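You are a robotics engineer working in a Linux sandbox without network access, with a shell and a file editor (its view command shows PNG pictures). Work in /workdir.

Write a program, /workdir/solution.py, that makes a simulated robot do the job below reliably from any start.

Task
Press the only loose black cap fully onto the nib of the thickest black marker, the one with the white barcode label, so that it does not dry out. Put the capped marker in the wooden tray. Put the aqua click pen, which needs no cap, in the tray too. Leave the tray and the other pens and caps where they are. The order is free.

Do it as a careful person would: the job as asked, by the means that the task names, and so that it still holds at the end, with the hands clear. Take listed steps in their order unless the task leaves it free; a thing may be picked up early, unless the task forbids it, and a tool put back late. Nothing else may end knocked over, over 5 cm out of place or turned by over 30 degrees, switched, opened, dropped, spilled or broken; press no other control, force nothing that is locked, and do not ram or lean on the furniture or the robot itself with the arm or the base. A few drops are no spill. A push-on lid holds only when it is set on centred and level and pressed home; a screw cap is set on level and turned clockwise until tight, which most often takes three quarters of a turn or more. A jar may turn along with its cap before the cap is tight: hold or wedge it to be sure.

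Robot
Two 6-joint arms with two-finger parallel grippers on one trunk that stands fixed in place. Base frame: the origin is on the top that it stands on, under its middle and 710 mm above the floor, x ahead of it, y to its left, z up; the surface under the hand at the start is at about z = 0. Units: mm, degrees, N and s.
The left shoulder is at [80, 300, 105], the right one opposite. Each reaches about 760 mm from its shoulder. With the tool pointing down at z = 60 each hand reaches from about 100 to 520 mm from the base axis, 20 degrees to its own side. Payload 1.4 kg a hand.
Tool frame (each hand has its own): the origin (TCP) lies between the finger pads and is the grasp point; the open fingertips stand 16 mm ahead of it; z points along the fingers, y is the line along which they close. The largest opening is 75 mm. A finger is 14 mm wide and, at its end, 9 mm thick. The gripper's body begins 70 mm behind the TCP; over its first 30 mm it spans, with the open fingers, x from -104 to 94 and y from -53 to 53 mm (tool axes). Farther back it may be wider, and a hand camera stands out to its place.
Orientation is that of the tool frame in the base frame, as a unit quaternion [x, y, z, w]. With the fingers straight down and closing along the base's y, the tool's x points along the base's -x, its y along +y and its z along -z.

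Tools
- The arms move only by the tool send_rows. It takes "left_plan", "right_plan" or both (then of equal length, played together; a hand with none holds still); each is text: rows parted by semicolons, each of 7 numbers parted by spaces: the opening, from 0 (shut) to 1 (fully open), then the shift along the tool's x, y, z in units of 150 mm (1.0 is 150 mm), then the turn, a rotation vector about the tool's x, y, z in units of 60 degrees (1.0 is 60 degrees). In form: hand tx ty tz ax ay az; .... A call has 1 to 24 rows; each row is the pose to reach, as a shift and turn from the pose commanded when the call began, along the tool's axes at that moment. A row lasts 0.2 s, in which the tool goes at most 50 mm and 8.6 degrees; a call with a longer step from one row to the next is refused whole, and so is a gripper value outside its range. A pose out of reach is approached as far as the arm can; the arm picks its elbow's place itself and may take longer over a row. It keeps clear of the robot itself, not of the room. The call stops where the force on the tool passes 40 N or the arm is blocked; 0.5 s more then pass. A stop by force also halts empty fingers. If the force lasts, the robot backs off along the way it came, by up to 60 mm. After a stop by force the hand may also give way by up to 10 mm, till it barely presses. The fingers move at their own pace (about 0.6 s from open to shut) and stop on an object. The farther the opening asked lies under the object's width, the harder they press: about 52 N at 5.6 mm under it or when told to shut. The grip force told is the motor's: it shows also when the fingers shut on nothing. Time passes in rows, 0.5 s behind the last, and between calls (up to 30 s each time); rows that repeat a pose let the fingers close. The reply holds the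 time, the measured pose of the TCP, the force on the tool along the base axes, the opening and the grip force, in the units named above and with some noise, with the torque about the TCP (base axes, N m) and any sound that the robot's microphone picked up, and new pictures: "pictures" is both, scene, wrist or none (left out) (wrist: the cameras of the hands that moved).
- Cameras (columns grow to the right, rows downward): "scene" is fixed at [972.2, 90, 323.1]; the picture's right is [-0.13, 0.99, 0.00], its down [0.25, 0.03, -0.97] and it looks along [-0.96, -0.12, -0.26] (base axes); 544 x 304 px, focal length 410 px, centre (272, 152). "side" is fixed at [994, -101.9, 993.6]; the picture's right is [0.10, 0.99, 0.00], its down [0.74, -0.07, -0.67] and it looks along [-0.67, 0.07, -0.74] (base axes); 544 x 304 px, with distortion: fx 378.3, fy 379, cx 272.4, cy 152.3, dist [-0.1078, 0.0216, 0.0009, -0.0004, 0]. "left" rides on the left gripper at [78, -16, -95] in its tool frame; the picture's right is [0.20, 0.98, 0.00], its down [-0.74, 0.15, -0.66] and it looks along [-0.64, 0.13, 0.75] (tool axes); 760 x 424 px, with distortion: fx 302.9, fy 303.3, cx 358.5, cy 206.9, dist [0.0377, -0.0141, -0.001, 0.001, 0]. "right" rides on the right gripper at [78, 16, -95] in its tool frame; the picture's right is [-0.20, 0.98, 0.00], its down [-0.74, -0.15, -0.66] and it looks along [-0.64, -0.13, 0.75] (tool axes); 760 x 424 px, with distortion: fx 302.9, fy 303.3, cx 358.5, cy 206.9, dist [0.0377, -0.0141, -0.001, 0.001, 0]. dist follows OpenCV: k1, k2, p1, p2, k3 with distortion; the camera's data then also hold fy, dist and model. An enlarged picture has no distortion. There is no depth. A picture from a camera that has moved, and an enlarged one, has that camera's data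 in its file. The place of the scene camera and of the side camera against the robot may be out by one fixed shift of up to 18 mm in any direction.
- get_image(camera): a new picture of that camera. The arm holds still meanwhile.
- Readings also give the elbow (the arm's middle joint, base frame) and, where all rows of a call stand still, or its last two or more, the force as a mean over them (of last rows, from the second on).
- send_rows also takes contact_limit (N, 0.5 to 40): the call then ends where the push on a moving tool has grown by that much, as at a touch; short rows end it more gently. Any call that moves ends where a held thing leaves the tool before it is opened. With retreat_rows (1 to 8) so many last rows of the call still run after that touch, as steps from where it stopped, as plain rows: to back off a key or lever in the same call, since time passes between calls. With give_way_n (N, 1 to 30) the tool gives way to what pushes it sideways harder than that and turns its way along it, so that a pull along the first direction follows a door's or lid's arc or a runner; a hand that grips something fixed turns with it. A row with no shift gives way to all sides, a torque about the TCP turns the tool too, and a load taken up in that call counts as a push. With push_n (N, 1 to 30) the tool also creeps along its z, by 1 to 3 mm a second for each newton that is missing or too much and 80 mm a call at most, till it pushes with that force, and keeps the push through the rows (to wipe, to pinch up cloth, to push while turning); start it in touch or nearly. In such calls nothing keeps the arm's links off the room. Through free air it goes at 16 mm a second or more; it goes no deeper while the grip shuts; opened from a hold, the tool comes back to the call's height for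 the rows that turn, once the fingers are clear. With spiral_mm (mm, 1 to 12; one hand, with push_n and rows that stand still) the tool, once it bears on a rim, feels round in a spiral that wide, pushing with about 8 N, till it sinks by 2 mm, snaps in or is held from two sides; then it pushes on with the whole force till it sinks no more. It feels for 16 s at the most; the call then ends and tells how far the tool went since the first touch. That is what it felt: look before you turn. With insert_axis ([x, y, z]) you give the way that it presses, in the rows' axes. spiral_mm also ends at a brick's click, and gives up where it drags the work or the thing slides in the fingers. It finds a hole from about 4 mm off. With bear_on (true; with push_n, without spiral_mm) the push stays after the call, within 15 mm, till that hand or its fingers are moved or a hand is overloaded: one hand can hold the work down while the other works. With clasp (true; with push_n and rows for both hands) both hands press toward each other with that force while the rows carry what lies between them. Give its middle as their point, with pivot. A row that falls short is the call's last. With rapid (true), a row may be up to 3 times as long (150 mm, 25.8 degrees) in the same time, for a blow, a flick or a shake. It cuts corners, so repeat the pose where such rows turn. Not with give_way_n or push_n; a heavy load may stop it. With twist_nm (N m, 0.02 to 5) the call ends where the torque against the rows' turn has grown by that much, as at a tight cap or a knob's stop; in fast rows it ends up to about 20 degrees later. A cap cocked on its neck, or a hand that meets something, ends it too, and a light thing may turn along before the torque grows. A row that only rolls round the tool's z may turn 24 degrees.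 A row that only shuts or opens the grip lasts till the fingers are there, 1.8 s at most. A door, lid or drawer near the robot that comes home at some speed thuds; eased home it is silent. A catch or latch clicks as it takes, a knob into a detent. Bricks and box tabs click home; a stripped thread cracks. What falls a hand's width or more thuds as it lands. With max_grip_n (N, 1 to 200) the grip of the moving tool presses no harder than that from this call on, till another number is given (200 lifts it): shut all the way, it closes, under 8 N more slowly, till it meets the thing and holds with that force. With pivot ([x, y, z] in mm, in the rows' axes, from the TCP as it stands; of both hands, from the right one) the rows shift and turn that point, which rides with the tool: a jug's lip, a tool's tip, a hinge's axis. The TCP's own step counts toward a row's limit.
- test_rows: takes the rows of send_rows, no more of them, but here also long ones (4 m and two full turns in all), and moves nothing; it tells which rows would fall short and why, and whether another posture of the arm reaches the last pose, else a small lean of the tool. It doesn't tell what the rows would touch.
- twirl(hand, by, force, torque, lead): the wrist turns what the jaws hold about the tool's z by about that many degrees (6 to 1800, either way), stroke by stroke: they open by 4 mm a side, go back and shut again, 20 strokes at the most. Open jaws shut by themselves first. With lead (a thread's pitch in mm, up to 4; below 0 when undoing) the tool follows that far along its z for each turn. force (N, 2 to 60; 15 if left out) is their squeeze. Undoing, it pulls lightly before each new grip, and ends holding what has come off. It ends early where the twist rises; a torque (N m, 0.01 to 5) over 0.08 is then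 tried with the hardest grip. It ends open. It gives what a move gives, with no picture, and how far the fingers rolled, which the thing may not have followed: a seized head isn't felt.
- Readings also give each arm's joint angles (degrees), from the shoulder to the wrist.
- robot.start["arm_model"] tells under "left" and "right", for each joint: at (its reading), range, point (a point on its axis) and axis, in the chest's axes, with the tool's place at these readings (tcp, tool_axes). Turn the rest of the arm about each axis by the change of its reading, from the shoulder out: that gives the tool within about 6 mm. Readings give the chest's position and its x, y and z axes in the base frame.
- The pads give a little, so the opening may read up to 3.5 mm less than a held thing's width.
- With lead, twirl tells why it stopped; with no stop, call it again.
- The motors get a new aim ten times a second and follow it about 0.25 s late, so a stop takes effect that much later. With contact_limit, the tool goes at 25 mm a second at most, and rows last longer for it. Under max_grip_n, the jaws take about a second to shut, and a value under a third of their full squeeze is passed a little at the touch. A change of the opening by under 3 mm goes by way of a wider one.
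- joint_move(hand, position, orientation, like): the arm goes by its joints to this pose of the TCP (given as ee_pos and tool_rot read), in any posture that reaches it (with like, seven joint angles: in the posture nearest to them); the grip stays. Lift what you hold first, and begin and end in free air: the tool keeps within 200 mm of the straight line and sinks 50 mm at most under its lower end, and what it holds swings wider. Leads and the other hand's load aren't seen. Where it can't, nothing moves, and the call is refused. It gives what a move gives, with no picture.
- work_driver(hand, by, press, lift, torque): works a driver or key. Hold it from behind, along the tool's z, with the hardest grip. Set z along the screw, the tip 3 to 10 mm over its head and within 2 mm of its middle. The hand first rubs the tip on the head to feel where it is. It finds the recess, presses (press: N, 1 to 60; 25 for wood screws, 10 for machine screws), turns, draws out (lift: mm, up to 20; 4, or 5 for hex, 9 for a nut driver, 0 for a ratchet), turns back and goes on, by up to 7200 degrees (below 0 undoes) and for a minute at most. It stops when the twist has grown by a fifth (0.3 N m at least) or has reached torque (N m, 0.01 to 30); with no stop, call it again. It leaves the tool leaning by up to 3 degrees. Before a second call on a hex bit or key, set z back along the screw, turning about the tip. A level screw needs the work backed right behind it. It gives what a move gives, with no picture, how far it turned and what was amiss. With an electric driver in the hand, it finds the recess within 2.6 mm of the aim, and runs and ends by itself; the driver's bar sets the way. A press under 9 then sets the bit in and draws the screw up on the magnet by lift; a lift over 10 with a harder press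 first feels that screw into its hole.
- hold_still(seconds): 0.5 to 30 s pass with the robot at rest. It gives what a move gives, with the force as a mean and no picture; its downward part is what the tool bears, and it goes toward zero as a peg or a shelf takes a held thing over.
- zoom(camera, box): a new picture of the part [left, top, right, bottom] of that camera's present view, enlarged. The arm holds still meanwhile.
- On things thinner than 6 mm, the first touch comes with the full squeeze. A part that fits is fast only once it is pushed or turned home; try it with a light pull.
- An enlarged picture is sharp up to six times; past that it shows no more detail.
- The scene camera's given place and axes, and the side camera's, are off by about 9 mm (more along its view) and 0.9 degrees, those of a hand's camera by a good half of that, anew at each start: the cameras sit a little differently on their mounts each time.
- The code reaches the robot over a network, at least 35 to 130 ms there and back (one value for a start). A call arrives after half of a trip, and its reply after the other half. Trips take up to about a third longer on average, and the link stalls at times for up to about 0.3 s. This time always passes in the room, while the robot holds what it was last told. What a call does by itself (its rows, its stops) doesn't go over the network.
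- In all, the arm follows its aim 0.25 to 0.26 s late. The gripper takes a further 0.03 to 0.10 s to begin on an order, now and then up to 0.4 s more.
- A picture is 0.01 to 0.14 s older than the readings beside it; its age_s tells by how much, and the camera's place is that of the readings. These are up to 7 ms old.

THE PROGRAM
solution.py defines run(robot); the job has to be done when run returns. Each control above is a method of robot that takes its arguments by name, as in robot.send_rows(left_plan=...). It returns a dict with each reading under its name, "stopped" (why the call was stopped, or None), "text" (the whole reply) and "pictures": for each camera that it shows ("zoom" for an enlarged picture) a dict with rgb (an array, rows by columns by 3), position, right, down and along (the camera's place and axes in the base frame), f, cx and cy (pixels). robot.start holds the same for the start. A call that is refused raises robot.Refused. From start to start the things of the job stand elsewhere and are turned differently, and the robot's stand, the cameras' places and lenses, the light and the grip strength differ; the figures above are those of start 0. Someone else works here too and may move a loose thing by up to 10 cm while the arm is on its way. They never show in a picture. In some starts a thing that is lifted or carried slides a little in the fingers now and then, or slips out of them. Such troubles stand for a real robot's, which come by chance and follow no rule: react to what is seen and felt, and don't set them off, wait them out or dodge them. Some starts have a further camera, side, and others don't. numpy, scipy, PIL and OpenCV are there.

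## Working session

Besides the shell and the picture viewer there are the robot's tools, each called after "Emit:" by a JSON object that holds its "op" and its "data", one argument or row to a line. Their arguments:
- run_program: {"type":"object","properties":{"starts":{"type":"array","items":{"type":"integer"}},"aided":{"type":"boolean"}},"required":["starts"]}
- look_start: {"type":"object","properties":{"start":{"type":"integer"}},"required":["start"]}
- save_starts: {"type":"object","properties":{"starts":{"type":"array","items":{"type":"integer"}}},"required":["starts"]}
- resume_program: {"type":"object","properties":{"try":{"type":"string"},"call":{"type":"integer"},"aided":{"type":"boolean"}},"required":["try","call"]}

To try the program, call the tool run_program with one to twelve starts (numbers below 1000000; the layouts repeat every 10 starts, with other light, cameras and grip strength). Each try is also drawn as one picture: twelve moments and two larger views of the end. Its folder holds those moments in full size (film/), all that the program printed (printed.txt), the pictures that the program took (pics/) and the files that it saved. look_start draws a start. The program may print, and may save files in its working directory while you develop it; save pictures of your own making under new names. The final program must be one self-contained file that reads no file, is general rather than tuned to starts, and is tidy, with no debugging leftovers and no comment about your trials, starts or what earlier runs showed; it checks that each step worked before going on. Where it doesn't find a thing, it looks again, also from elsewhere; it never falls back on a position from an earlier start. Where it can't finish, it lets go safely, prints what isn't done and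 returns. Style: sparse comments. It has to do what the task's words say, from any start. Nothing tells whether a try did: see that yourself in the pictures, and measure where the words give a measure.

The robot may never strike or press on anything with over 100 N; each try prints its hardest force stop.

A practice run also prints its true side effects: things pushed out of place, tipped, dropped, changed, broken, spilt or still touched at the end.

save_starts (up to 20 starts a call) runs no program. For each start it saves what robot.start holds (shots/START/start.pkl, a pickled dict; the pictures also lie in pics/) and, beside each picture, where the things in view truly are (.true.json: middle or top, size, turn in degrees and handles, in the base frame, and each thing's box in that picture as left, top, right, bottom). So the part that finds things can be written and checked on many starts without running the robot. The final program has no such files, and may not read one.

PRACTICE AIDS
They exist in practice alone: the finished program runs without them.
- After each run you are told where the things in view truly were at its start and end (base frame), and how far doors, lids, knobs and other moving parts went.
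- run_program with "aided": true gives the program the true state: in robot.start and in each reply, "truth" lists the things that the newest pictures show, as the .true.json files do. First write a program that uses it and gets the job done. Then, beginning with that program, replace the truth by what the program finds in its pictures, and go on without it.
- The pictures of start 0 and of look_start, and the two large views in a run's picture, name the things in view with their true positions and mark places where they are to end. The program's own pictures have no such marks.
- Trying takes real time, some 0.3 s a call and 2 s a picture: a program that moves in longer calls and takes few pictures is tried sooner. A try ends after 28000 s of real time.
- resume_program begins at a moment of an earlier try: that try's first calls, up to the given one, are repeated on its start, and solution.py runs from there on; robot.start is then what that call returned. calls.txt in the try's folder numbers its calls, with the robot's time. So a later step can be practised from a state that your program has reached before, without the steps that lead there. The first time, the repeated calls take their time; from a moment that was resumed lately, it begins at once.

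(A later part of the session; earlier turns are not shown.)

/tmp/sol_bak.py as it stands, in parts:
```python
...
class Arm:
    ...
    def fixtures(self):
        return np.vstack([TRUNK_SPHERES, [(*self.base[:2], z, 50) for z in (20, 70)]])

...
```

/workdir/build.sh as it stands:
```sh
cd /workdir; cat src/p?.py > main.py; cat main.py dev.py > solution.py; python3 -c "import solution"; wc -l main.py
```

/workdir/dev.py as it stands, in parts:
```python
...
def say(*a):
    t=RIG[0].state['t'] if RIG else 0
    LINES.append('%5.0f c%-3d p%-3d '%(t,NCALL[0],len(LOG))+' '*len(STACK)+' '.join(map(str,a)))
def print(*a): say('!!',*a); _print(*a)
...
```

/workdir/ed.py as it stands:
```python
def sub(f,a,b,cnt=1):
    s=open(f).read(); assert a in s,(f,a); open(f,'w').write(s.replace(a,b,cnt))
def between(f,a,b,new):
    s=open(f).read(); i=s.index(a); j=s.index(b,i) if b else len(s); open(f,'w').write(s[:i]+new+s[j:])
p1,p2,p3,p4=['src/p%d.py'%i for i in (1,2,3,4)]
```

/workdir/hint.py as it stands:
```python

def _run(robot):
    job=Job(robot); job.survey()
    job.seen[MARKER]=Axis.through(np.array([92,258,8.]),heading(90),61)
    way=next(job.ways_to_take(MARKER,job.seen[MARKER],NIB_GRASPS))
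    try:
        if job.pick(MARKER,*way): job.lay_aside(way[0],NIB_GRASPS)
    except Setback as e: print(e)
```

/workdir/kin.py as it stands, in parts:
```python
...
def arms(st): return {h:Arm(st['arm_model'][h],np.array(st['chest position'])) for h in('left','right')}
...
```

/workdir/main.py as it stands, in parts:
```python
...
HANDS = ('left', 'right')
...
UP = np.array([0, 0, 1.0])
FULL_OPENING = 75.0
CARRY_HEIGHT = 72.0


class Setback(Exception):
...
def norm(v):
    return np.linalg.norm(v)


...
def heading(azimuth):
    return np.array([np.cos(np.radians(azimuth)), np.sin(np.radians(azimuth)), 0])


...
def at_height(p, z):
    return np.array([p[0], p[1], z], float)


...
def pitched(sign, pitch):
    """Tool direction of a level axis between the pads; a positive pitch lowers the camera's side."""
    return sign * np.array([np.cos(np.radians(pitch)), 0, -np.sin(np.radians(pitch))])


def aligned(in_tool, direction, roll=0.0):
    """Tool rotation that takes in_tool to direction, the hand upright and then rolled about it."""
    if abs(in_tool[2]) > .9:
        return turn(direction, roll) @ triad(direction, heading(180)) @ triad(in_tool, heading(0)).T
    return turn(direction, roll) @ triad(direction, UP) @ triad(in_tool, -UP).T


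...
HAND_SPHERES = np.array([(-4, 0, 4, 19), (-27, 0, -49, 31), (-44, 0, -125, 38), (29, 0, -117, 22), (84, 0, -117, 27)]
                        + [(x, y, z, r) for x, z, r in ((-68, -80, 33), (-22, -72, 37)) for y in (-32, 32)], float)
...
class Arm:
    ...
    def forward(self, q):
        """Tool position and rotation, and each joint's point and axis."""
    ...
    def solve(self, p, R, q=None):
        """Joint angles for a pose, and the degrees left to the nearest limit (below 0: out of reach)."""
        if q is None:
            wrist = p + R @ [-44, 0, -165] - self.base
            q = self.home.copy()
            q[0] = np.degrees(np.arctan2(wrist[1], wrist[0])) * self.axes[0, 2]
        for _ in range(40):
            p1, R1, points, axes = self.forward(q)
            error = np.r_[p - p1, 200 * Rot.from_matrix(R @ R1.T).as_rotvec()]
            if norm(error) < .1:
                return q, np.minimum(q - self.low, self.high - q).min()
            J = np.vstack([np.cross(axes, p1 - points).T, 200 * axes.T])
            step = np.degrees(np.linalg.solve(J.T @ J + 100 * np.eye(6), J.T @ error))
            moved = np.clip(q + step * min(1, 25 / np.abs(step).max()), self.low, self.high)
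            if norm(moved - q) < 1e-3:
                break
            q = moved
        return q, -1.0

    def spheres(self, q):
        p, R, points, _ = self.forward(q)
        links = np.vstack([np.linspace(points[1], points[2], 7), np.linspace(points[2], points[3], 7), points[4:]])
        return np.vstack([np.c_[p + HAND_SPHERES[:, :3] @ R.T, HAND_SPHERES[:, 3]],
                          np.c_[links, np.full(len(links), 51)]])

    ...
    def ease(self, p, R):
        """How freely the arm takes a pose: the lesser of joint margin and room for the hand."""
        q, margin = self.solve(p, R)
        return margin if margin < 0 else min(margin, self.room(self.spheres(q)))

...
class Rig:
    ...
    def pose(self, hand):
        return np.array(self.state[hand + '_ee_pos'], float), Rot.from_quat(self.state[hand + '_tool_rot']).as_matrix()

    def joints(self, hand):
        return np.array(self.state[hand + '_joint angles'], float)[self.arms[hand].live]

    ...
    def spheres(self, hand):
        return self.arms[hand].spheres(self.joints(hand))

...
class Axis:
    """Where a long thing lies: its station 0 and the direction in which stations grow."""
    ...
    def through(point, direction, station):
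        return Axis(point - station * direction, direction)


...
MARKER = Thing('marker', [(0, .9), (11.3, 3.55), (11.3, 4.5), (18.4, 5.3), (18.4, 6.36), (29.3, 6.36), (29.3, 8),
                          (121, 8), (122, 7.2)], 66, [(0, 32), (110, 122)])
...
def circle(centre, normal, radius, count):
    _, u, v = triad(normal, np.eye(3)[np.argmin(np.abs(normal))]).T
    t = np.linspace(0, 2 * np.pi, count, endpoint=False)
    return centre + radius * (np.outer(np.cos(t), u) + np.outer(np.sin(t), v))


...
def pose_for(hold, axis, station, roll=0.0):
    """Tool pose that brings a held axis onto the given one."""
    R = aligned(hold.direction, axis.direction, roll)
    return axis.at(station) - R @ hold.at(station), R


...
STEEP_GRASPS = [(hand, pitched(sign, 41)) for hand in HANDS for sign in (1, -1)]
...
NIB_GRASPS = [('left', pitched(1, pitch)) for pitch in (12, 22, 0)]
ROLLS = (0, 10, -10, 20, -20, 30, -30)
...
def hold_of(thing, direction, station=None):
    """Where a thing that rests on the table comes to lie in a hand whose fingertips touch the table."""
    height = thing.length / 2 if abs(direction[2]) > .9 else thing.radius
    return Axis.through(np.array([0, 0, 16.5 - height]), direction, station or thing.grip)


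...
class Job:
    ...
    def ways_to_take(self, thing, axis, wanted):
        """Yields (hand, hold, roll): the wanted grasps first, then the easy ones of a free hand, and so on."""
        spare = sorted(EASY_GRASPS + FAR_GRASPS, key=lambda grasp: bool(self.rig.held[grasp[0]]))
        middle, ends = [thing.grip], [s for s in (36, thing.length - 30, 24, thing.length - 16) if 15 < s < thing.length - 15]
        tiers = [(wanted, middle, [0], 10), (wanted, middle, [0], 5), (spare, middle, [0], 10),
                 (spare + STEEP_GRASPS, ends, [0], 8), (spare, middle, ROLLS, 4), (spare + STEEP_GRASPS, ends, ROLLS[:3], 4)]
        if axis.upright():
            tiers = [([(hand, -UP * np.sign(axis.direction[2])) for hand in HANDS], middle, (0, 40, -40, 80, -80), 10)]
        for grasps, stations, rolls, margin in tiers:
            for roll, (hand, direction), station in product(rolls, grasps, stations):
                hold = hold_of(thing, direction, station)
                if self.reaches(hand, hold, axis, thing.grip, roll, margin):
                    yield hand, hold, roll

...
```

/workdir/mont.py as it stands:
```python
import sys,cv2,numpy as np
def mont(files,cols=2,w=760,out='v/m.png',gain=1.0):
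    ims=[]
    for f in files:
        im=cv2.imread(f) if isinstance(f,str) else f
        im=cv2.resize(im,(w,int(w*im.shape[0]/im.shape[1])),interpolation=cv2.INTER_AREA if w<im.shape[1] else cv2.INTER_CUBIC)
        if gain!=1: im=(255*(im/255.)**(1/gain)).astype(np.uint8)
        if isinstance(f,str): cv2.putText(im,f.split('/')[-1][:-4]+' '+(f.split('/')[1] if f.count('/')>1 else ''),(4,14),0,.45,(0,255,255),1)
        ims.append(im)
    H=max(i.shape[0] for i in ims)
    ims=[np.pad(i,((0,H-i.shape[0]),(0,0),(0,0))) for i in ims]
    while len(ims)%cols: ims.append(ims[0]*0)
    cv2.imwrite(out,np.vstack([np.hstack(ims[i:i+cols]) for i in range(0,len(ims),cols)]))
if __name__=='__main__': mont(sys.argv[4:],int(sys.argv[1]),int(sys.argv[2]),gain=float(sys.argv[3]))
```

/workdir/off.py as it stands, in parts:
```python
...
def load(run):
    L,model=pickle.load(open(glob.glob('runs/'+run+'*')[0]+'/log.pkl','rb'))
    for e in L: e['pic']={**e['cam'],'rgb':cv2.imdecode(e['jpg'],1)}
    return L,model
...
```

View /workdir/runs/019_start33/film/11_180s.png

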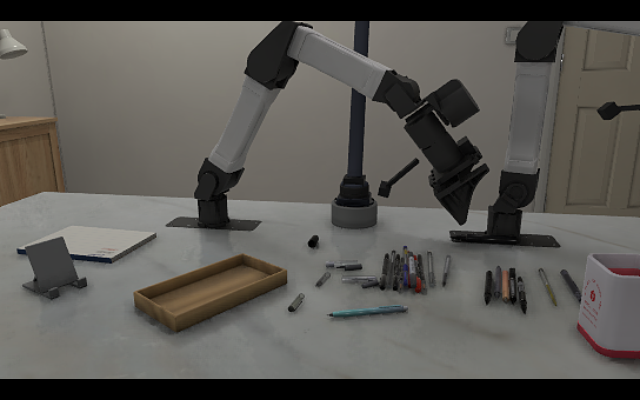

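```bash
cd /workdir && cat > t19.py <<'E'
from off import *
L,model=load('017_start33'); 
class R: start={**L[0]['state'],'arm_model':model}
job=Job(R); arm=job.rig.arms['right']
a=Axis.through(np.array([92,258,8.]),heading(90),61)
hand,hold,roll=next(job.ways_to_take(MARKER,a,NIB_GRASPS))
p,Rr=pose_for(hold,a,MARKER.grip,roll)
print(p, Rr[:,2])
for dz in (61,50,36,20,0):
    q,m=arm.solve(p+dz*UP,Rr); s=arm.spheres(q)
    D=np.linalg.norm(s[:,None,:3]-arm.fixtures[:,:3],axis=2)-s[:,3:]-arm.fixtures[:,3]
    o=np.dstack(np.unravel_index(np.argsort(D.ravel()),D.shape))[0][:3]
    print(dz,round(m),[(i,s[i].round().tolist(),arm.fixtures[j].round().tolist(),round(D[i,j])) for i,j in o])
E
python3 t19.py | sed 's/np.int64//g; s/\.0//g'
```

```text
[ 93.1 215.4  14.3] [-0.1  0.7 -0.7]
61 64 [((9), [63, -280, 105, 51], [60, -300, 70, 50], -61), ((10), [66, -259, 143, 51], [60, -300, 70, 50], -17), ((9), [63, -280, 105, 51], [60, -300, 20, 50], -14)]
50 66 [((9), [63, -280, 105, 51], [60, -300, 70, 50], -61), ((10), [66, -258, 143, 51], [60, -300, 70, 50], -17), ((9), [63, -280, 105, 51], [60, -300, 20, 50], -14)]
36 69 [((9), [63, -280, 105, 51], [60, -300, 70, 50], -61), ((10), [66, -258, 143, 51], [60, -300, 70, 50], -17), ((9), [63, -280, 105, 51], [60, -300, 20, 50], -14)]
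20 72 [((9), [63, -280, 105, 51], [60, -300, 70, 50], -61), ((10), [66, -257, 142, 51], [60, -300, 70, 50], -17), ((9), [63, -280, 105, 51], [60, -300, 20, 50], -14)]
0 75 [((9), [63, -280, 105, 51], [60, -300, 70, 50], -61), ((10), [66, -256, 142, 51], [60, -300, 70, 50], -17), ((9), [63, -280, 105, 51], [60, -300, 20, 50], -14)]
```

```bash
cd /workdir && sed -i 's/s=arm.spheres(q)$/s=np.delete(arm.spheres(q),range(9,14),0)/' t19.py && python3 t19.py | sed 's/np.int64//g; s/\.0//g'; python3 - <<'E'
import pickle,numpy as np
m=pickle.load(open('/workdir/shots/2/start.pkl','rb'))
print(m['arm_model'].keys(), m['arm_model']['left'].keys()); print(np.round(m['arm_model']['left']['point']))
E
```

```text
[ 93.1 215.4  14.3] [-0.1  0.7 -0.7]
61 64 [((6), [80, 214, 184, 33], [60, 300, 160, 51], 7), ((0), [93, 221, 75, 19], [60, 300, 70, 50], 17), ((0), [93, 221, 75, 19], [60, 300, 110, 51], 22)]
50 66 [((6), [80, 214, 173, 33], [60, 300, 160, 51], 5), ((0), [93, 221, 64, 19], [60, 300, 70, 50], 17), ((1), [103, 204, 118, 31], [60, 300, 110, 51], 23)]
36 69 [((6), [80, 214, 159, 33], [60, 300, 160, 51], 4), ((6), [80, 214, 159, 33], [60, 300, 110, 51], 17), ((0), [93, 221, 50, 19], [60, 300, 70, 50], 19)]
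20 72 [((6), [80, 214, 143, 33], [60, 300, 160, 51], 5), ((6), [80, 214, 143, 33], [60, 300, 110, 51], 10), ((0), [93, 221, 34, 19], [60, 300, 20, 50], 18)]
0 75 [((6), [80, 214, 123, 33], [60, 300, 110, 51], 5), ((6), [80, 214, 123, 33], [60, 300, 160, 51], 11), ((0), [93, 221, 14, 19], [60, 300, 20, 50], 17)]
dict_keys(['left', 'right']) dict_keys(['at', 'range', 'point', 'axis', 'slides', 'tcp', 'tool_axes'])
[[ 60. 300. -41.]
 [ 80. 300.   0.]
 [ 80. 300.   0.]
 [191. 299. 240.]
 [442. 298. 268.]
 [481. 298. 194.]
 [441. 298. 159.]]
```

```bash
cd /workdir && cat > t20.py <<'E'
from off import *
L,model=load('017_start33'); 
class R: start={**L[0]['state'],'arm_model':model}
job=Job(R)
for (x,y) in [(92,258),(110,260),(110,300),(130,300),(150,310),(170,320)]:
    a=Axis.through(np.array([x,y,8.]),heading(90),61)
    out=[]
    for hand,sign,pitch,st,roll in product(HANDS,(1,-1),(-30,-15,0,12,24,34,41),(14,24,36,66,92,106,114),(0,10,-10,20,-20,30,-30)):
        hold=hold_of(MARKER,pitched(sign,pitch),st)
        p,Rr=pose_for(hold,a,66,roll); arm=job.rig.arms[hand]
        if norm(p-arm.base)>600: continue
        e=arm.ease(p,Rr)
        if e>4:
            e=min(e,arm.ease(p+36*UP,Rr),3*arm.ease(at_height(p,72),Rr))
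            out.append((round(e),hand[0],sign,pitch,st,roll))
    print(x,y,sorted(out,key=lambda o:-min(o[0],14)+abs(o[5])/10)[:6])
E
time python3 t20.py
```

```text
92 258 [(14, 'r', -1, 41, 14, 10), (12, 'r', -1, 41, 14, 0), (13, 'r', -1, 41, 14, -10), (20, 'r', -1, 41, 14, 20), (15, 'r', -1, 41, 14, -20), (18, 'r', -1, 34, 14, 30)]
110 260 [(17, 'r', -1, 41, 14, 10), (15, 'r', -1, 34, 14, 20), (26, 'r', -1, 41, 14, 20), (18, 'r', -1, 41, 24, 20), (13, 'l', 1, -15, 14, 20), (14, 'r', -1, 24, 14, 30)]
110 300 [(-2, 'l', -1, -30, 114, 20), (-3, 'l', -1, -30, 114, 30), (-4, 'l', -1, -15, 114, 30), (-11, 'l', 1, -30, 14, 20), (-13, 'l', 1, -30, 14, 30)]
130 300 [(18, 'r', -1, 34, 14, 30), (18, 'r', -1, 41, 14, 30), (13, 'r', -1, 34, 24, 30), (13, 'r', -1, 41, 24, 30), (11, 'l', 1, -30, 14, 20), (11, 'l', -1, -30, 106, 20)]
150 310 [(16, 'l', -1, -15, 114, 10), (13, 'l', -1, -30, 92, 10), (13, 'l', -1, -30, 106, 10), (13, 'l', -1, -30, 114, 10), (13, 'l', -1, -15, 106, 10), (15, 'l', -1, 0, 114, 20)]
170 320 [(16, 'l', -1, -30, 92, 0), (16, 'l', -1, -30, 106, 0), (16, 'l', -1, -30, 114, 0), (14, 'l', -1, -15, 92, 0), (20, 'l', -1, -15, 106, 0), (21, 'l', -1, -15, 114, 0)]
real	1m16.707s
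user	1m14.208s
sys	0m0.540s
```

```bash
cd /workdir && cat > e6.py <<'E'
from ed import *
sub(p4,"""                 (spare + STEEP_GRASPS, ends, [0], 8), (spare, middle, ROLLS, 4), (spare + STEEP_GRASPS, ends, ROLLS[:3], 4)]""",
"""                 (spare, middle + ends, ROLLS[:3], 10), (spare + STEEP_GRASPS, middle + ends, ROLLS, 10),
                 (spare + STEEP_GRASPS, middle + ends, ROLLS, 4)]""")
sub(p1,"""        q, margin = self.solve(p, R)
        return margin if""","""        if not 150 < norm(p + R @ WRIST - self.base) < 640:
            return -1.0
        q, margin = self.solve(p, R)
        return margin if""")
sub(p1,"wrist = p + R @ [-44, 0, -165] - self.base","wrist = p + R @ WRIST - self.base")
sub(p1,"CARRY_HEIGHT = 72.0\n","CARRY_HEIGHT = 72.0\nWRIST = np.array([-44, 0, -165.0])\n")
E
python3 e6.py; cat > t21.py <<'E'
from off import *
L,model=load('017_start33'); 
class R: start={**L[0]['state'],'arm_model':model}
job=Job(R); arm=job.rig.arms['left']
rng=np.random.default_rng(0); D=[]
for _ in range(20000):
    q=rng.uniform(arm.low,arm.high); p,Rr,_,_=arm.forward(q)
    if Rr[2,2]<-.5 and 0<p[2]<170: w=p+Rr@WRIST-arm.base; D.append((norm(w),norm(w[:2])))
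D=np.array(D); print(len(D),D.min(0),D.max(0))
for (x,y) in [(92,258),(100,240),(110,260),(126,225),(110,300),(130,300),(150,310),(170,320)]:
    a=Axis.through(np.array([x,y,8.]),heading(90),61)
    out=[]; t=time.time()
    for hand,hold,roll in islice(job.ways_to_take(MARKER,a,NIB_GRASPS),2):
        p,Rr=pose_for(hold,a,MARKER.grip,roll)
        st=(np.array([0,0,16.5-8])-hold.origin)@hold.direction
        out.append('%s s%.0f pitch%.0f%+d r%d e%.0f'%(hand[0],st,np.degrees(np.arcsin(-hold.direction[2]*np.sign(hold.direction[0]))),np.sign(hold.direction[0]),roll,job.rig.arms[hand].ease(p,Rr)))
    print(x,y,out,round(time.time()-t,1))
E
python3 t21.py
```

```text
939 [86.3  7.3] [615.  580.7]
92 258 ['r s24 pitch41-1 r20 e11', 'l s24 pitch-15+1 r30 e15'] 12.3
100 240 ['r s24 pitch34-1 r10 e11', 'r s24 pitch41-1 r0 e20'] 4.7
110 260 ['l s36 pitch-15+1 r20 e10', 'l s24 pitch-15+1 r20 e11'] 7.3
126 225 ['r s36 pitch34-1 r0 e15', 'r s24 pitch34-1 r0 e27'] 1.1
110 300 [] 20.1
130 300 ['l s106 pitch-15-1 r30 e11', 'r s24 pitch34-1 r30 e13'] 9.3
150 310 ['l s106 pitch-15-1 r10 e14', 'l s106 pitch-15-1 r10 e14'] 3.4
170 320 ['l s106 pitch0-1 r0 e10', 'l s92 pitch-15-1 r0 e16'] 0.5
```

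```bash
cd /workdir && python3 - <<'E'
from ed import *
sub(p1,"if not 150 < norm(p + R @ WRIST - self.base) < 640:","if norm(p + R @ WRIST - self.base) > 630:")
E
sh build.sh; cat main.py dev.py hint.py > solution.py
```

```text
1501 main.py
```

Emit:
{"op": "resume_program", "data": {
  "try": "runs/016_start33",
  "call": 44
}}

```text
start 33: the program ran to its end; ended at 198 s after 33 calls; force stops 0; side effects: none; picture: runs/020_start33/film.png
truly, at the start (base frame, mm): thick black marker middle [130.0, 169.0, 8.0], turned -180.0 degrees; wooden pen tray middle [387.0, -165.0, 12.0], turned -32.0 degrees; aqua click pen middle [410.0, 64.0, 5.0], turned -160.0 degrees; pen holder middle [427.0, 376.0, 51.0], turned -83.0 degrees; black brush pen middle [323.0, 284.0, 5.0], turned -98.0 degrees; black double marker middle [317.0, 272.0, 5.0], turned -99.0 degrees; phone stand middle [402.0, -423.0, 37.0], turned -114.0 degrees; peach gel pen middle [296.0, 265.0, 5.0], turned -99.0 degrees; black sign pen middle [307.0, 239.0, 5.0], turned -99.0 degrees; grey twin-tip pen middle [287.0, 256.0, 4.0], turned -100.0 degrees; olive gel pen middle [283.0, 329.0, 4.0], turned -94.0 degrees; grey rollerball pen middle [284.0, 365.0, 5.0], turned -92.0 degrees; long double marker cap middle [252.0, 283.0, 6.0], turned 81.0 degrees; white gel pen cap middle [290.0, 156.0, 4.0], turned -90.0 degrees; pen button middle [391.0, 117.0, 4.0], slid to -0.0 (shut 0.0, open 5.0); long red twin marker cap middle [312.0, 134.0, 5.0], turned -88.0 degrees
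truly, at the end (base frame, mm): thick black marker middle [92.0, 258.0, 9.0], turned 0.0 degrees; wooden pen tray middle [387.0, -165.0, 12.0], turned -32.0 degrees; aqua click pen middle [410.0, 64.0, 5.0], turned -160.0 degrees; broad pen nib middle [226.0, 266.0, 4.0], turned to 0.0 degrees (shut 0.0, open 2.0); white gel pen middle [236.0, 156.0, 4.0], turned -90.0 degrees; frosted gel pen middle [250.0, 181.0, 4.0], turned -97.0 degrees; blue gel pen middle [240.0, 114.0, 9.0], turned -89.0 degrees; black charcoal pencil middle [258.0, 141.0, 4.0], turned -88.0 degrees; long double marker cap middle [252.0, 283.0, 6.0], turned 81.0 degrees; red twin marker middle [273.0, 132.0, 5.0], turned -88.0 degrees; grey twin marker middle [274.0, 126.0, 11.0], turned -88.0 degrees; black gel pen middle [248.0, 92.0, 4.0], turned -90.0 degrees; grey twin-tip pen middle [287.0, 256.0, 4.0], turned -100.0 degrees; dark sketching pencil middle [269.0, 109.0, 4.0], turned -90.0 degrees; black fine liner middle [271.0, 101.0, 4.0], turned -90.0 degrees; peach gel pen middle [296.0, 265.0, 5.0], turned -99.0 degrees
truly, parts that move: pen button slides from 0 (shut) to 5 (open) mm: -0 at the start, -0 to -0 on the way, -0 at the end; broad pen nib turns from 0 (shut) to 2 (open) degrees: 0 at the start, 0 to 0 on the way, 0 at the end
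the right arm fell short
```

```bash
cd /workdir && grep -v -E ' (sightings) ' runs/020_start33/trace.txt | cut -c1-230 | tail -22
```

```text
    0 c0   p0   > survey 
   82 c1   p0     TEXT ['right hand out of reach, approached as far as the arm can: row 5 (row 5: joint 4 at its end (1 is at the shoulder); short by 6.0 mm and 0.0 degrees)']
  178 c30  p7   > pick marker right Ax([18  0 -7] az-180 el41) 20
  197 c33  p7     TEXT ["right hand out of reach, approached as far as the arm can: row 5 (row 5: the arm would meet the robot's body; short by 21.0 mm and 0.0 degrees)"]
  198 c33  p7   !! the right arm fell short
```

```bash
cd /workdir && cat > hint.py <<'E'

def ok(rig,hand,p,R,opening):
    p0,R0=rig.pose(hand)
    row=' '.join('%.4f'%v for v in (opening,*(R0.T@(p-p0)/150),*(Rot.from_matrix(R0.T@R).as_rotvec(degrees=True)/60)))
    t=rig.robot.test_rows(**{hand+'_plan':row})['text']
    return t
def _run(robot):
    job=Job(robot); rig=job.rig
    R=aligned(pitched(-1,41),heading(90),20)
    say(ok(rig,'right',np.array([93,215,50.]),R,.7)); say(ok(rig,'right',np.array([93,215,75.]),R,.7))
    for roll,op in ((20,.7),(0,.7),(0,.35)):
      R=aligned(pitched(-1,41),heading(90),roll)
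      for y in (150,185,200,215):
        line=''
        for x in (80,95,110,125):
            z=None
            for h in (12,25,40,55,70):
                if 'short' not in ok(rig,'right',np.array([x,y,h*1.]),R,op): z=h; break
            line+=' %4s'%z
        say(roll,op,y,line)
E
cat main.py dev.py hint.py > solution.py; tail -2 runs/020_start33/calls.txt
```

```text
76 196.6 s send_rows
77 198.1 s send_rows
```

Emit:
{"op": "resume_program", "data": {
  "try": "runs/020_start33",
  "call": 77
}}

```text
start 33: the program ran to its end; ended at 218 s after 242 calls; force stops 0; side effects: none; picture: runs/021_start33/film.png
truly, at the start (base frame, mm): thick black marker middle [130.0, 169.0, 8.0], turned -180.0 degrees; wooden pen tray middle [387.0, -165.0, 12.0], turned -32.0 degrees; aqua click pen middle [410.0, 64.0, 5.0], turned -160.0 degrees; pen holder middle [427.0, 376.0, 51.0], turned -83.0 degrees; black brush pen middle [323.0, 284.0, 5.0], turned -98.0 degrees; black double marker middle [317.0, 272.0, 5.0], turned -99.0 degrees; phone stand middle [402.0, -423.0, 37.0], turned -114.0 degrees; peach gel pen middle [296.0, 265.0, 5.0], turned -99.0 degrees; black sign pen middle [307.0, 239.0, 5.0], turned -99.0 degrees; grey twin-tip pen middle [287.0, 256.0, 4.0], turned -100.0 degrees; olive gel pen middle [283.0, 329.0, 4.0], turned -94.0 degrees; grey rollerball pen middle [284.0, 365.0, 5.0], turned -92.0 degrees; long double marker cap middle [252.0, 283.0, 6.0], turned 81.0 degrees; white gel pen cap middle [290.0, 156.0, 4.0], turned -90.0 degrees; pen button middle [391.0, 117.0, 4.0], slid to -0.0 (shut 0.0, open 5.0); long red twin marker cap middle [312.0, 134.0, 5.0], turned -88.0 degrees
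truly, at the end (base frame, mm): thick black marker middle [92.0, 258.0, 9.0], turned 0.0 degrees; wooden pen tray middle [387.0, -165.0, 12.0], turned -32.0 degrees; aqua click pen middle [410.0, 64.0, 5.0], turned -160.0 degrees; broad pen nib middle [226.0, 266.0, 4.0], turned to 0.0 degrees (shut 0.0, open 2.0); white gel pen middle [236.0, 156.0, 4.0], turned -90.0 degrees; frosted gel pen middle [250.0, 181.0, 4.0], turned -97.0 degrees; blue gel pen middle [240.0, 114.0, 9.0], turned -89.0 degrees; black charcoal pencil middle [258.0, 141.0, 4.0], turned -88.0 degrees; long double marker cap middle [252.0, 283.0, 6.0], turned 81.0 degrees; red twin marker middle [273.0, 132.0, 5.0], turned -88.0 degrees; grey twin marker middle [274.0, 126.0, 11.0], turned -88.0 degrees; black gel pen middle [248.0, 92.0, 4.0], turned -90.0 degrees; grey twin-tip pen middle [287.0, 256.0, 4.0], turned -100.0 degrees; dark sketching pencil middle [269.0, 109.0, 4.0], turned -90.0 degrees; black fine liner middle [271.0, 101.0, 4.0], turned -90.0 degrees; peach gel pen middle [296.0, 265.0, 5.0], turned -99.0 degrees
truly, parts that move: pen button slides from 0 (shut) to 5 (open) mm: -0 at the start, -0 to -0 on the way, -0 at the end; broad pen nib turns from 0 (shut) to 2 (open) degrees: 0 at the start, 0 to 0 on the way, 0 at the end
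```

```bash
cd /workdir && cut -c1-400 runs/021_start33/trace.txt | tail -22
```

```text
    0 c0   p0   right hand would fall short: row 1 (row 1: the arm would meet the robot's body; short by 26.0 mm and 2.0 degrees; no clear posture reaches the last pose from here)
    0 c0   p0   every row is in reach
    0 c0   p0   20 0.7 150  None None None None
    0 c0   p0   20 0.7 185  None None None None
    0 c0   p0   20 0.7 200  None None None None
    0 c0   p0   20 0.7 215  None None None None
    0 c0   p0   0 0.7 150  None None None None
    0 c0   p0   0 0.7 185  None None None None
    0 c0   p0   0 0.7 200  None None None None
    0 c0   p0   0 0.7 215  None None None None
    0 c0   p0   0 0.35 150  None None None None
    0 c0   p0   0 0.35 185  None None None None
    0 c0   p0   0 0.35 200  None None None None
    0 c0   p0   0 0.35 215  None None None None
```

```bash
cd /workdir && python3 - <<'E'
s=open('hint.py').read()
s=s[:s.index('def _run')]+'''def _run(robot):
    job=Job(robot); rig=job.rig
    say(rig.pose('right')[0],rig.pose('left')[0],rig.joints('left'))
    R=aligned(pitched(-1,41),heading(90),20)
    for p in ((93,215,75),(93,215,68),(125,215,70),(125,200,70),(125,200,40),(150,200,40),(150,150,40),(93,190,50),(93,170,50)):
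        say(p,ok(rig,'right',np.array(p)*1.,R,.7)[40:150])
'''
open('hint.py','w').write(s)
E
cat main.py dev.py hint.py > solution.py
```

```text
(no output)
```

Emit:
{"op": "resume_program", "data": {
  "try": "runs/020_start33",
  "call": 77
}}

```text
start 33: the program ran to its end; ended at 198 s after 9 calls; force stops 0; side effects: none; picture: runs/022_start33/film.png
truly, at the start (base frame, mm): thick black marker middle [130.0, 169.0, 8.0], turned -180.0 degrees; wooden pen tray middle [387.0, -165.0, 12.0], turned -32.0 degrees; aqua click pen middle [410.0, 64.0, 5.0], turned -160.0 degrees; pen holder middle [427.0, 376.0, 51.0], turned -83.0 degrees; black brush pen middle [323.0, 284.0, 5.0], turned -98.0 degrees; black double marker middle [317.0, 272.0, 5.0], turned -99.0 degrees; phone stand middle [402.0, -423.0, 37.0], turned -114.0 degrees; peach gel pen middle [296.0, 265.0, 5.0], turned -99.0 degrees; black sign pen middle [307.0, 239.0, 5.0], turned -99.0 degrees; grey twin-tip pen middle [287.0, 256.0, 4.0], turned -100.0 degrees; olive gel pen middle [283.0, 329.0, 4.0], turned -94.0 degrees; grey rollerball pen middle [284.0, 365.0, 5.0], turned -92.0 degrees; long double marker cap middle [252.0, 283.0, 6.0], turned 81.0 degrees; white gel pen cap middle [290.0, 156.0, 4.0], turned -90.0 degrees; pen button middle [391.0, 117.0, 4.0], slid to -0.0 (shut 0.0, open 5.0); long red twin marker cap middle [312.0, 134.0, 5.0], turned -88.0 degrees
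truly, at the end (base frame, mm): thick black marker middle [92.0, 258.0, 9.0], turned 0.0 degrees; wooden pen tray middle [387.0, -165.0, 12.0], turned -32.0 degrees; aqua click pen middle [410.0, 64.0, 5.0], turned -160.0 degrees; white gel pen middle [236.0, 156.0, 4.0], turned -90.0 degrees; broad pen nib middle [226.0, 266.0, 4.0], turned to 0.0 degrees (shut 0.0, open 2.0); frosted gel pen middle [250.0, 181.0, 4.0], turned -97.0 degrees; blue gel pen middle [240.0, 114.0, 9.0], turned -89.0 degrees; black charcoal pencil middle [258.0, 141.0, 4.0], turned -88.0 degrees; long double marker cap middle [252.0, 283.0, 6.0], turned 81.0 degrees; red twin marker middle [273.0, 132.0, 5.0], turned -88.0 degrees; grey twin marker middle [274.0, 126.0, 11.0], turned -88.0 degrees; black gel pen middle [248.0, 92.0, 4.0], turned -90.0 degrees; grey twin-tip pen middle [287.0, 256.0, 4.0], turned -100.0 degrees; dark sketching pencil middle [269.0, 109.0, 4.0], turned -90.0 degrees; black fine liner middle [271.0, 101.0, 4.0], turned -90.0 degrees; peach gel pen middle [296.0, 265.0, 5.0], turned -99.0 degrees
truly, parts that move: pen button slides from 0 (shut) to 5 (open) mm: -0 at the start, -0 to -0 on the way, -0 at the end; broad pen nib turns from 0 (shut) to 2 (open) degrees: 0 at the start, 0 to 0 on the way, 0 at the end
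```

```bash
cd /workdir && cut -c1-400 runs/022_start33/trace.txt | tail -22
```

```text
    0 c0   p0   [ 92.4 221.7  77.1] [127.1 520.4 150.5] [-74.    0.8  98.1  81.3  90.4   6.1]
    0 c0   p0   (93, 215, 75) 
    0 c0   p0   (93, 215, 68) 1: the arm would meet the robot's body; short by 9.0 mm and 2.0 degrees; no clear posture reaches the last pos
    0 c0   p0   (125, 215, 70) 1: the arm would meet the robot's body; short by 27.0 mm and 2.0 degrees; no clear posture reaches the last po
    0 c0   p0   (125, 200, 70) 1: the arm would meet the robot's body; short by 31.0 mm and 2.0 degrees; no clear posture reaches the last po
    0 c0   p0   (125, 200, 40) 1: the arm would meet the robot's body; short by 52.0 mm and 2.0 degrees; no clear posture reaches the last po
    0 c0   p0   (150, 200, 40) 1: the arm would meet the robot's body; short by 70.0 mm and 2.0 degrees; another posture of the arm reaches t
    0 c0   p0   (150, 150, 40) 1: the arm would meet the robot's body; short by 95.0 mm and 2.0 degrees; another posture of the arm reaches t
    0 c0   p0   (93, 190, 50) 1: the arm would meet the robot's body; short by 40.0 mm and 2.0 degrees; no clear posture reaches the last po
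    0 c0   p0   (93, 170, 50) 1: the arm would meet the robot's body; short by 55.0 mm and 2.0 degrees; another posture of the arm reaches t
```

```bash
cd /workdir && python3 - <<'E'
s='''
def plan(rig,hand,poses,opening):
    p0,R0=rig.pose(hand)
    return '; '.join(' '.join('%.4f'%v for v in (opening,*(R0.T@(p-p0)/150),*(Rot.from_matrix(R0.T@R).as_rotvec(degrees=True)/60))) for p,R in poses)
def _run(robot):
    import re
    job=Job(robot); rig=job.rig
    for az,x,y in ((90,93,215),(90,125,215),(90,160,215),(90,125,170),(90,160,120),(70,230,170),(0,500,-300)):
      line=''
      for pitch in (24,34,41):
        for roll in (0,20):
          R=aligned(pitched(-1,pitch),heading(az),roll)
          zs=[110,100,90,80,70,60,50,40,30,20,12]
          t=robot.test_rows(right_plan=plan(rig,'right',[(np.array([x,y,z*1.]),R) for z in zs],.5))['text']
          m=re.search(r'rows? (\\d+)',t)
          line+=' %10s'%('ok' if 'short' not in t else '%d%s'%(zs[int(m.group(1))-1],'B' if 'body' in t else 'J'))
      say(az,x,y,line)
'''
open('hint.py','w').write(s)
E
cat main.py dev.py hint.py > solution.py
```

```text
(no output)
```

Emit:
{"op": "resume_program", "data": {
  "try": "runs/020_start33",
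  "call": 76
}}

```text
start 33: the program ran to its end; ended at 199 s after 42 calls; force stops 0; side effects: none; picture: runs/023_start33/film.png
truly, at the start (base frame, mm): thick black marker middle [130.0, 169.0, 8.0], turned -180.0 degrees; wooden pen tray middle [387.0, -165.0, 12.0], turned -32.0 degrees; aqua click pen middle [410.0, 64.0, 5.0], turned -160.0 degrees; pen holder middle [427.0, 376.0, 51.0], turned -83.0 degrees; black brush pen middle [323.0, 284.0, 5.0], turned -98.0 degrees; black double marker middle [317.0, 272.0, 5.0], turned -99.0 degrees; phone stand middle [402.0, -423.0, 37.0], turned -114.0 degrees; peach gel pen middle [296.0, 265.0, 5.0], turned -99.0 degrees; black sign pen middle [307.0, 239.0, 5.0], turned -99.0 degrees; grey twin-tip pen middle [287.0, 256.0, 4.0], turned -100.0 degrees; olive gel pen middle [283.0, 329.0, 4.0], turned -94.0 degrees; grey rollerball pen middle [284.0, 365.0, 5.0], turned -92.0 degrees; long double marker cap middle [252.0, 283.0, 6.0], turned 81.0 degrees; white gel pen cap middle [290.0, 156.0, 4.0], turned -90.0 degrees; pen button middle [391.0, 117.0, 4.0], slid to -0.0 (shut 0.0, open 5.0); long red twin marker cap middle [312.0, 134.0, 5.0], turned -88.0 degrees
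truly, at the end (base frame, mm): thick black marker middle [92.0, 258.0, 9.0], turned 0.0 degrees; wooden pen tray middle [387.0, -165.0, 12.0], turned -32.0 degrees; aqua click pen middle [410.0, 64.0, 5.0], turned -160.0 degrees; white gel pen middle [236.0, 156.0, 4.0], turned -90.0 degrees; broad pen nib middle [226.0, 266.0, 4.0], turned to 0.0 degrees (shut 0.0, open 2.0); frosted gel pen middle [250.0, 181.0, 4.0], turned -97.0 degrees; blue gel pen middle [240.0, 114.0, 9.0], turned -89.0 degrees; sponge middle [220.0, 640.0, 16.0]; black charcoal pencil middle [258.0, 141.0, 4.0], turned -88.0 degrees; long double marker cap middle [252.0, 283.0, 6.0], turned 81.0 degrees; grey twin marker middle [274.0, 126.0, 11.0], turned -88.0 degrees; red twin marker middle [273.0, 132.0, 5.0], turned -88.0 degrees; black gel pen middle [248.0, 92.0, 4.0], turned -90.0 degrees; grey twin-tip pen middle [287.0, 256.0, 4.0], turned -100.0 degrees; dark sketching pencil middle [269.0, 109.0, 4.0], turned -90.0 degrees; black fine liner middle [271.0, 101.0, 4.0], turned -90.0 degrees
truly, parts that move: pen button slides from 0 (shut) to 5 (open) mm: -0 at the start, -0 to -0 on the way, -0 at the end; broad pen nib turns from 0 (shut) to 2 (open) degrees: 0 at the start, 0 to 0 on the way, 0 at the end
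```

```bash
cd /workdir && cut -c1-400 runs/023_start33/trace.txt | tail -22
```

```text
    0 c0   p0   90 93 215        100J        90J        70B        60B        70B        60B
    0 c0   p0   90 125 215        100J        60B        70B        60B        70B        60B
    0 c0   p0   90 160 215         20J       110J         ok         ok         ok         ok
    0 c0   p0   90 125 170         50B        30B        40B        20B        40B         ok
    0 c0   p0   90 160 120          ok         ok         ok         ok         ok         ok
    0 c0   p0   70 230 170          ok         ok         ok         ok         ok         ok
    0 c0   p0   0 500 -300          ok         ok         ok         ok         ok         ok
```

```bash
cd /workdir && python3 - <<'E'
s=open('hint.py').read()
s=s[:s.index('def _run')]+'''def _run(robot):
    import re
    job=Job(robot); rig=job.rig; arm=rig.arms['right']; rng=np.random.default_rng(1); out=[]
    zs=[100,85,72,64,56,48,40,32,24,16,8]
    while len(out)<700:
        own=len(out)%2
        x,y=rng.uniform(80,200),(rng.uniform(-400,-110) if own else rng.uniform(110,250))
        az=rng.uniform(0,360) if own else rng.uniform(50,120)
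        R=aligned(pitched(-1,rng.choice([-15,0,12] if own else [0,12,24,34,41])),heading(az),rng.choice([0,0,10,-10,20,-20,30,-30]))
        if min(arm.ease(np.array([x,y,z*1.]),R) for z in (100,50,8))<8: continue
        op=rng.choice([.3,.48,.7]); q=arm.solve(np.array([x,y,100.]),R)[0]
        via=arm.solve(np.array([330,-100,120.]),aligned(pitched(1,0),heading(200)))[0]
        qs=[via,np.r_[via[:5],q[5]/2],np.r_[via[:5],q[5]]]+list(np.linspace(np.r_[via[:5],q[5]],q,6)[1:-1])
        poses=[arm.forward(a)[:2] for a in qs]; n=len(poses)
        t=robot.test_rows(right_plan=plan(rig,'right',poses+[(np.array([x,y,z*1.]),R) for z in zs],op))['text']
        m=re.search(r'rows? (\\d+)',t)
        k=int(m.group(1))-1-n if 'short' in t else None
        out.append((x,y,R,op,None if k is None else (zs[k] if k>=0 else 999),'body' in t))
    pickle.dump(out,open('probe.pkl','wb'))
'''
open('hint.py','w').write(s)
E
cat main.py dev.py hint.py > solution.py
```

```text
(no output)
```

Emit:
{"op": "resume_program", "data": {
  "try": "runs/020_start33",
  "call": 76
}}

```text
start 33: the program ran to its end; ended at 339 s after 700 calls; force stops 0; side effects: none; picture: runs/024_start33/film.png
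truly, at the start (base frame, mm): thick black marker middle [130.0, 169.0, 8.0], turned -180.0 degrees; wooden pen tray middle [387.0, -165.0, 12.0], turned -32.0 degrees; aqua click pen middle [410.0, 64.0, 5.0], turned -160.0 degrees; pen holder middle [427.0, 376.0, 51.0], turned -83.0 degrees; black brush pen middle [323.0, 284.0, 5.0], turned -98.0 degrees; black double marker middle [317.0, 272.0, 5.0], turned -99.0 degrees; phone stand middle [402.0, -423.0, 37.0], turned -114.0 degrees; peach gel pen middle [296.0, 265.0, 5.0], turned -99.0 degrees; black sign pen middle [307.0, 239.0, 5.0], turned -99.0 degrees; grey twin-tip pen middle [287.0, 256.0, 4.0], turned -100.0 degrees; olive gel pen middle [283.0, 329.0, 4.0], turned -94.0 degrees; grey rollerball pen middle [284.0, 365.0, 5.0], turned -92.0 degrees; long double marker cap middle [252.0, 283.0, 6.0], turned 81.0 degrees; white gel pen cap middle [290.0, 156.0, 4.0], turned -90.0 degrees; pen button middle [391.0, 117.0, 4.0], slid to -0.0 (shut 0.0, open 5.0); long red twin marker cap middle [312.0, 134.0, 5.0], turned -88.0 degrees
truly, at the end (base frame, mm): thick black marker middle [92.0, 258.0, 9.0], turned 0.0 degrees; wooden pen tray middle [387.0, -165.0, 12.0], turned -32.0 degrees; aqua click pen middle [410.0, 64.0, 5.0], turned -160.0 degrees; white gel pen middle [236.0, 156.0, 4.0], turned -90.0 degrees; broad pen nib middle [226.0, 266.0, 4.0], turned to 0.0 degrees (shut 0.0, open 2.0); frosted gel pen middle [250.0, 181.0, 4.0], turned -97.0 degrees; blue gel pen middle [240.0, 114.0, 9.0], turned -89.0 degrees; sponge middle [220.0, 640.0, 16.0]; black charcoal pencil middle [258.0, 141.0, 4.0], turned -88.0 degrees; long double marker cap middle [252.0, 283.0, 6.0], turned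 81.0 degrees; grey twin marker middle [274.0, 126.0, 11.0], turned -88.0 degrees; red twin marker middle [273.0, 132.0, 5.0], turned -88.0 degrees; black gel pen middle [248.0, 92.0, 4.0], turned -90.0 degrees; grey twin-tip pen middle [287.0, 256.0, 4.0], turned -100.0 degrees; dark sketching pencil middle [269.0, 109.0, 4.0], turned -90.0 degrees; black fine liner middle [271.0, 101.0, 4.0], turned -90.0 degrees
truly, parts that move: pen button slides from 0 (shut) to 5 (open) mm: -0 at the start, -0 to -0 on the way, -0 at the end; broad pen nib turns from 0 (shut) to 2 (open) degrees: 0 at the start, 0 to 0 on the way, 0 at the end
```

```bash
cd /workdir && tail -3 runs/024_start33/trace.txt | cut -c1-200; cat > t22.py <<'E'
from off import *
from collections import Counter
P=pickle.load(open('runs/024_start33/probe.pkl','rb'))
print(Counter((p[1]>0,p[4],p[5]) for p in P).most_common(40))
im=np.full((840,1000,3),255,np.uint8)
for x,y,R,op,z,b in P:
    if z==999 or (z and not b): continue
    u,v=int((x-60)*3)+(500 if y<0 else 0),int((abs(y)-100)*2.7)
    if z is None: cv2.circle(im,(u,v),3,(0,160,0),-1)
    else: cv2.putText(im,str(z),(u-8,v+4),0,.4,(0,0,220),1)
for o in (0,500):
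    for x in (100,150,200): cv2.putText(im,str(x),((x-60)*3+o-10,12),0,.4,(0,0,0),1)
    for y in (150,200,250,300,350): cv2.putText(im,str(y),(o,int((y-100)*2.7)),0,.4,(0,0,0),1)
cv2.imwrite('v/m.png',im)
E
python3 t22.py
```

```text
[((False, None, False), 313), ((True, None, False), 241), ((True, 72, True), 19), ((True, 64, True), 17), ((True, 32, True), 13), ((True, 48, True), 12), ((True, 16, True), 11), ((True, 56, True), 10), ((True, 24, True), 10), ((True, 40, True), 9), ((False, 32, True), 9), ((True, 8, True), 7), ((False, 100, False), 6), ((False, 40, True), 5), ((False, 24, True), 4), ((False, 8, True), 3), ((False, 48, True), 3), ((False, 999, False), 2), ((False, 16, True), 2), ((False, 72, True), 1), ((False, 56, True), 1), ((True, 85, True), 1), ((False, 64, True), 1)]
```

View /workdir/v/m.png

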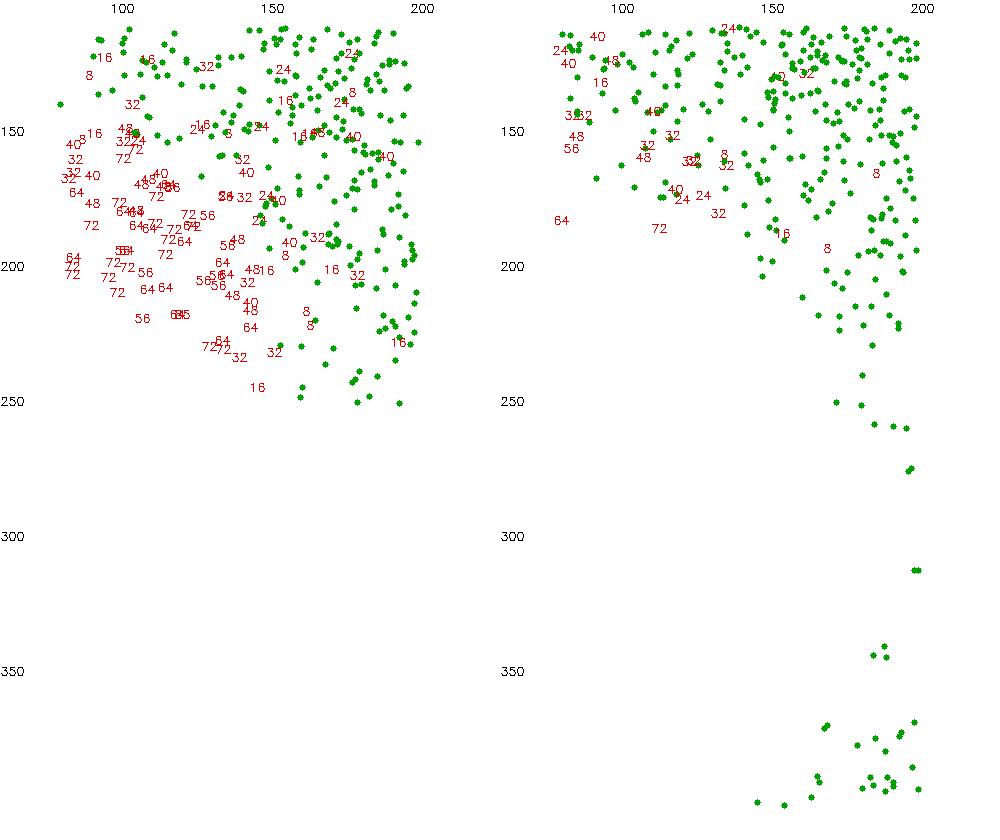

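```bash
cd /workdir && cat > t23.py <<'E'
from off import *
from scipy.optimize import minimize
P=pickle.load(open('runs/024_start33/probe.pkl','rb'))
zs=[100,85,72,64,56,48,40,32,24,16,8]
D=[]
for x,y,R,op,z,b in P:
    if z==999 or (z and not b): continue
    M=np.diag([1,np.sign(y),1.])
    def S(h): return (np.array([x,y,h])+HAND_SPHERES[:,:3]@R.T)@M
    if z is None: D.append((S(8),1,op,R,x,y))
    else: D+= [(S(z),-1,op,R,x,y),(S(zs[zs.index(z)-1]),1,op,R,x,y)]
C=np.array([d[0] for d in D]); lab=np.array([d[1] for d in D]); op=np.array([d[2] for d in D])
def cl(v,full=False):
    r=HAND_SPHERES[:,3].copy(); r[0]=v[4]
    d=np.linalg.norm(C-v[:3],axis=2)-r-v[3]
    return d if full else d.min(1)
def loss(v): return np.log1p(np.exp(-lab*cl(v)/2)).sum()+.1*(v[4]-19)**2
for v0 in ([60,230,0,60,19],[80,210,0,55,19]):
    v=minimize(loss,v0,method='Powell').x; c=cl(v); print(v,loss(v),'wrong',((c*lab)<0).sum(),'blocked with clearance',np.sort(c[lab<0])[::-1][:24],'free with',np.sort(c[lab>0])[:10])
for i in np.where((lab<0)&(c>8))[0][:30]:
    d=D[i]; print(round(d[4]),round(d[5]),round(c[i]),'z',d[3][:,2].round(1),'x',d[3][:,0].round(1),'lowest',(d[0][:,2]-HAND_SPHERES[:,3])[1:].min().round(),np.argmin((d[0][:,2]-HAND_SPHERES[:,3])[1:])+1,'cam',d[0][4].round())
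E
python3 t23.py
```

```text
[ 46.3 250.2  12.4  80.3  25.9] 593.927111258165 wrong 149 blocked with clearance [22.2 21.3 19.5 18.4 17.8 16.4 15.7 14.8 13.1 13.1 12.9 12.5 12.4 12.3 12.3 12.3 12.  11.8 11.5 11.4 11.4 11.4 11.   9.4] free with [-23.  -20.5 -16.  -16.  -15.8 -15.  -14.9 -14.1 -13.9 -13.8]
[ 46.5 250.2  12.6  80.1  26. ] 593.9338241173912 wrong 150 blocked with clearance [22.3 21.3 19.5 18.3 17.7 16.3 15.6 14.8 13.1 13.1 12.8 12.5 12.3 12.3 12.2 12.2 12.  11.8 11.5 11.3 11.3 11.3 11.   9.4] free with [-23.1 -20.6 -16.2 -16.  -15.9 -15.  -15.  -14.1 -14.  -13.9]
123 179 12 z [ 0.2  0.6 -0.8] x [-0.2 -0.7 -0.7] lowest 78.0 4 cam [ 81.  46. 105.]
171 -192 9 z [-0.2  0.1 -1. ] x [ 0.8 -0.5 -0.2] lowest 31.0 1 cam [263. 245. 105.]
136 -161 18 z [-0.2  0.  -1. ] x [ 1.  -0.2 -0.2] lowest 55.0 1 cam [240. 183. 129.]
147 182 12 z [-0.1  0.4 -0.9] x [ 0.1 -0.9 -0.4] lowest 49.0 1 cam [163.  58.  97.]
126 148 9 z [ 0.3  0.4 -0.8] x [ 0.6 -0.8 -0.2] lowest 36.0 8 cam [136.  32. 108.]
138 149 12 z [ 0.1  0.4 -0.9] x [ 0.2 -0.9 -0.4] lowest 32.0 1 cam [147.  25.  80.]
179 134 11 z [ 0.3  0.3 -0.9] x [ 0.3 -0.9 -0.2] lowest 27.0 1 cam [171.  23.  99.]
104 149 11 z [ 0.1  0.4 -0.9] x [-0.2 -0.9 -0.4] lowest 73.0 1 cam [ 81.  27. 121.]
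136 172 8 z [-0.   0.7 -0.7] x [ 0.3 -0.7 -0.6] lowest 30.0 4 cam [164.  35.  57.]
102 148 13 z [ 0.1  0.2 -1. ] x [-0.5 -0.8 -0.2] lowest 71.0 1 cam [ 43.  59. 145.]
177 120 12 z [ 0.5  0.2 -0.8] x [ 0.1 -1.  -0.2] lowest 36.0 8 cam [134.  11. 108.]
156 190 18 z [ 0.2  0.7 -0.7] x [ 0.6 -0.7 -0.5] lowest 49.0 8 cam [187.  56.  83.]
178 150 11 z [ 0.4  0.3 -0.8] x [ 0.3 -0.9 -0.2] lowest 52.0 8 cam [157.  35. 124.]
116 168 8 z [ 0.2  0.5 -0.9] x [ 0.3 -0.9 -0.4] lowest 85.0 1 cam [116.  42. 132.]
108 -158 8 z [-0.   0.3 -1. ] x [ 0.7 -0.7 -0.2] lowest 70.0 1 cam [170. 247. 144.]
142 164 15 z [ 0.1  0.2 -1. ] x [ 0.2 -1.  -0.2] lowest 62.0 1 cam [139.  56. 136.]
141 159 12 z [ 0.4  0.5 -0.8] x [-0.  -0.9 -0.5] lowest 52.0 8 cam [89. 33. 79.]
160 151 8 z [ 0.5  0.6 -0.7] x [ 0.2 -0.8 -0.6] lowest 18.0 4 cam [118.  16.  45.]
123 -160 11 z [-0.2  0.  -1. ] x [ 1.  -0.2 -0.2] lowest 55.0 1 cam [228. 179. 129.]
142 173 12 z [ 0.3  0.5 -0.8] x [-0.1 -0.8 -0.6] lowest 54.0 4 cam [96. 46. 81.]
129 180 9 z [ 0.1  0.4 -0.9] x [-0.3 -0.9 -0.4] lowest 81.0 1 cam [ 87.  63. 129.]
105 155 16 z [ 0.5  0.2 -0.8] x [ 0.1 -1.  -0.2] lowest 84.0 8 cam [ 53.  50. 156.]
111 -141 12 z [ 0.  0. -1.] x [1.  0.2 0. ] lowest 58.0 1 cam [194. 125. 157.]
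97 -123 22 z [ 0.3 -0.1 -1. ] x [0.9 0.3 0.3] lowest 57.0 1 cam [141.  88. 181.]
153 174 21 z [ 0.3  0.6 -0.7] x [ 0.5 -0.7 -0.5] lowest 49.0 8 cam [161.  37.  83.]
101 159 13 z [ 0.1  0.2 -1. ] x [-0.6 -0.8 -0.2] lowest 95.0 1 cam [ 34.  77. 169.]
112 173 8 z [ 0.2  0.6 -0.7] x [ 0.  -0.8 -0.6] lowest 78.0 4 cam [ 87.  35. 105.]
125 184 9 z [ 0.1  0.7 -0.8] x [-0.1 -0.8 -0.7] lowest 78.0 4 cam [114.  44. 105.]
155 137 16 z [ 0.1  0.2 -1. ] x [ 0.3 -0.9 -0.2] lowest 38.0 1 cam [171.  31. 112.]
157 194 13 z [-0.2  0.7 -0.7] x [ 0.4 -0.6 -0.6] lowest 14.0 4 cam [210.  65.  41.]
```

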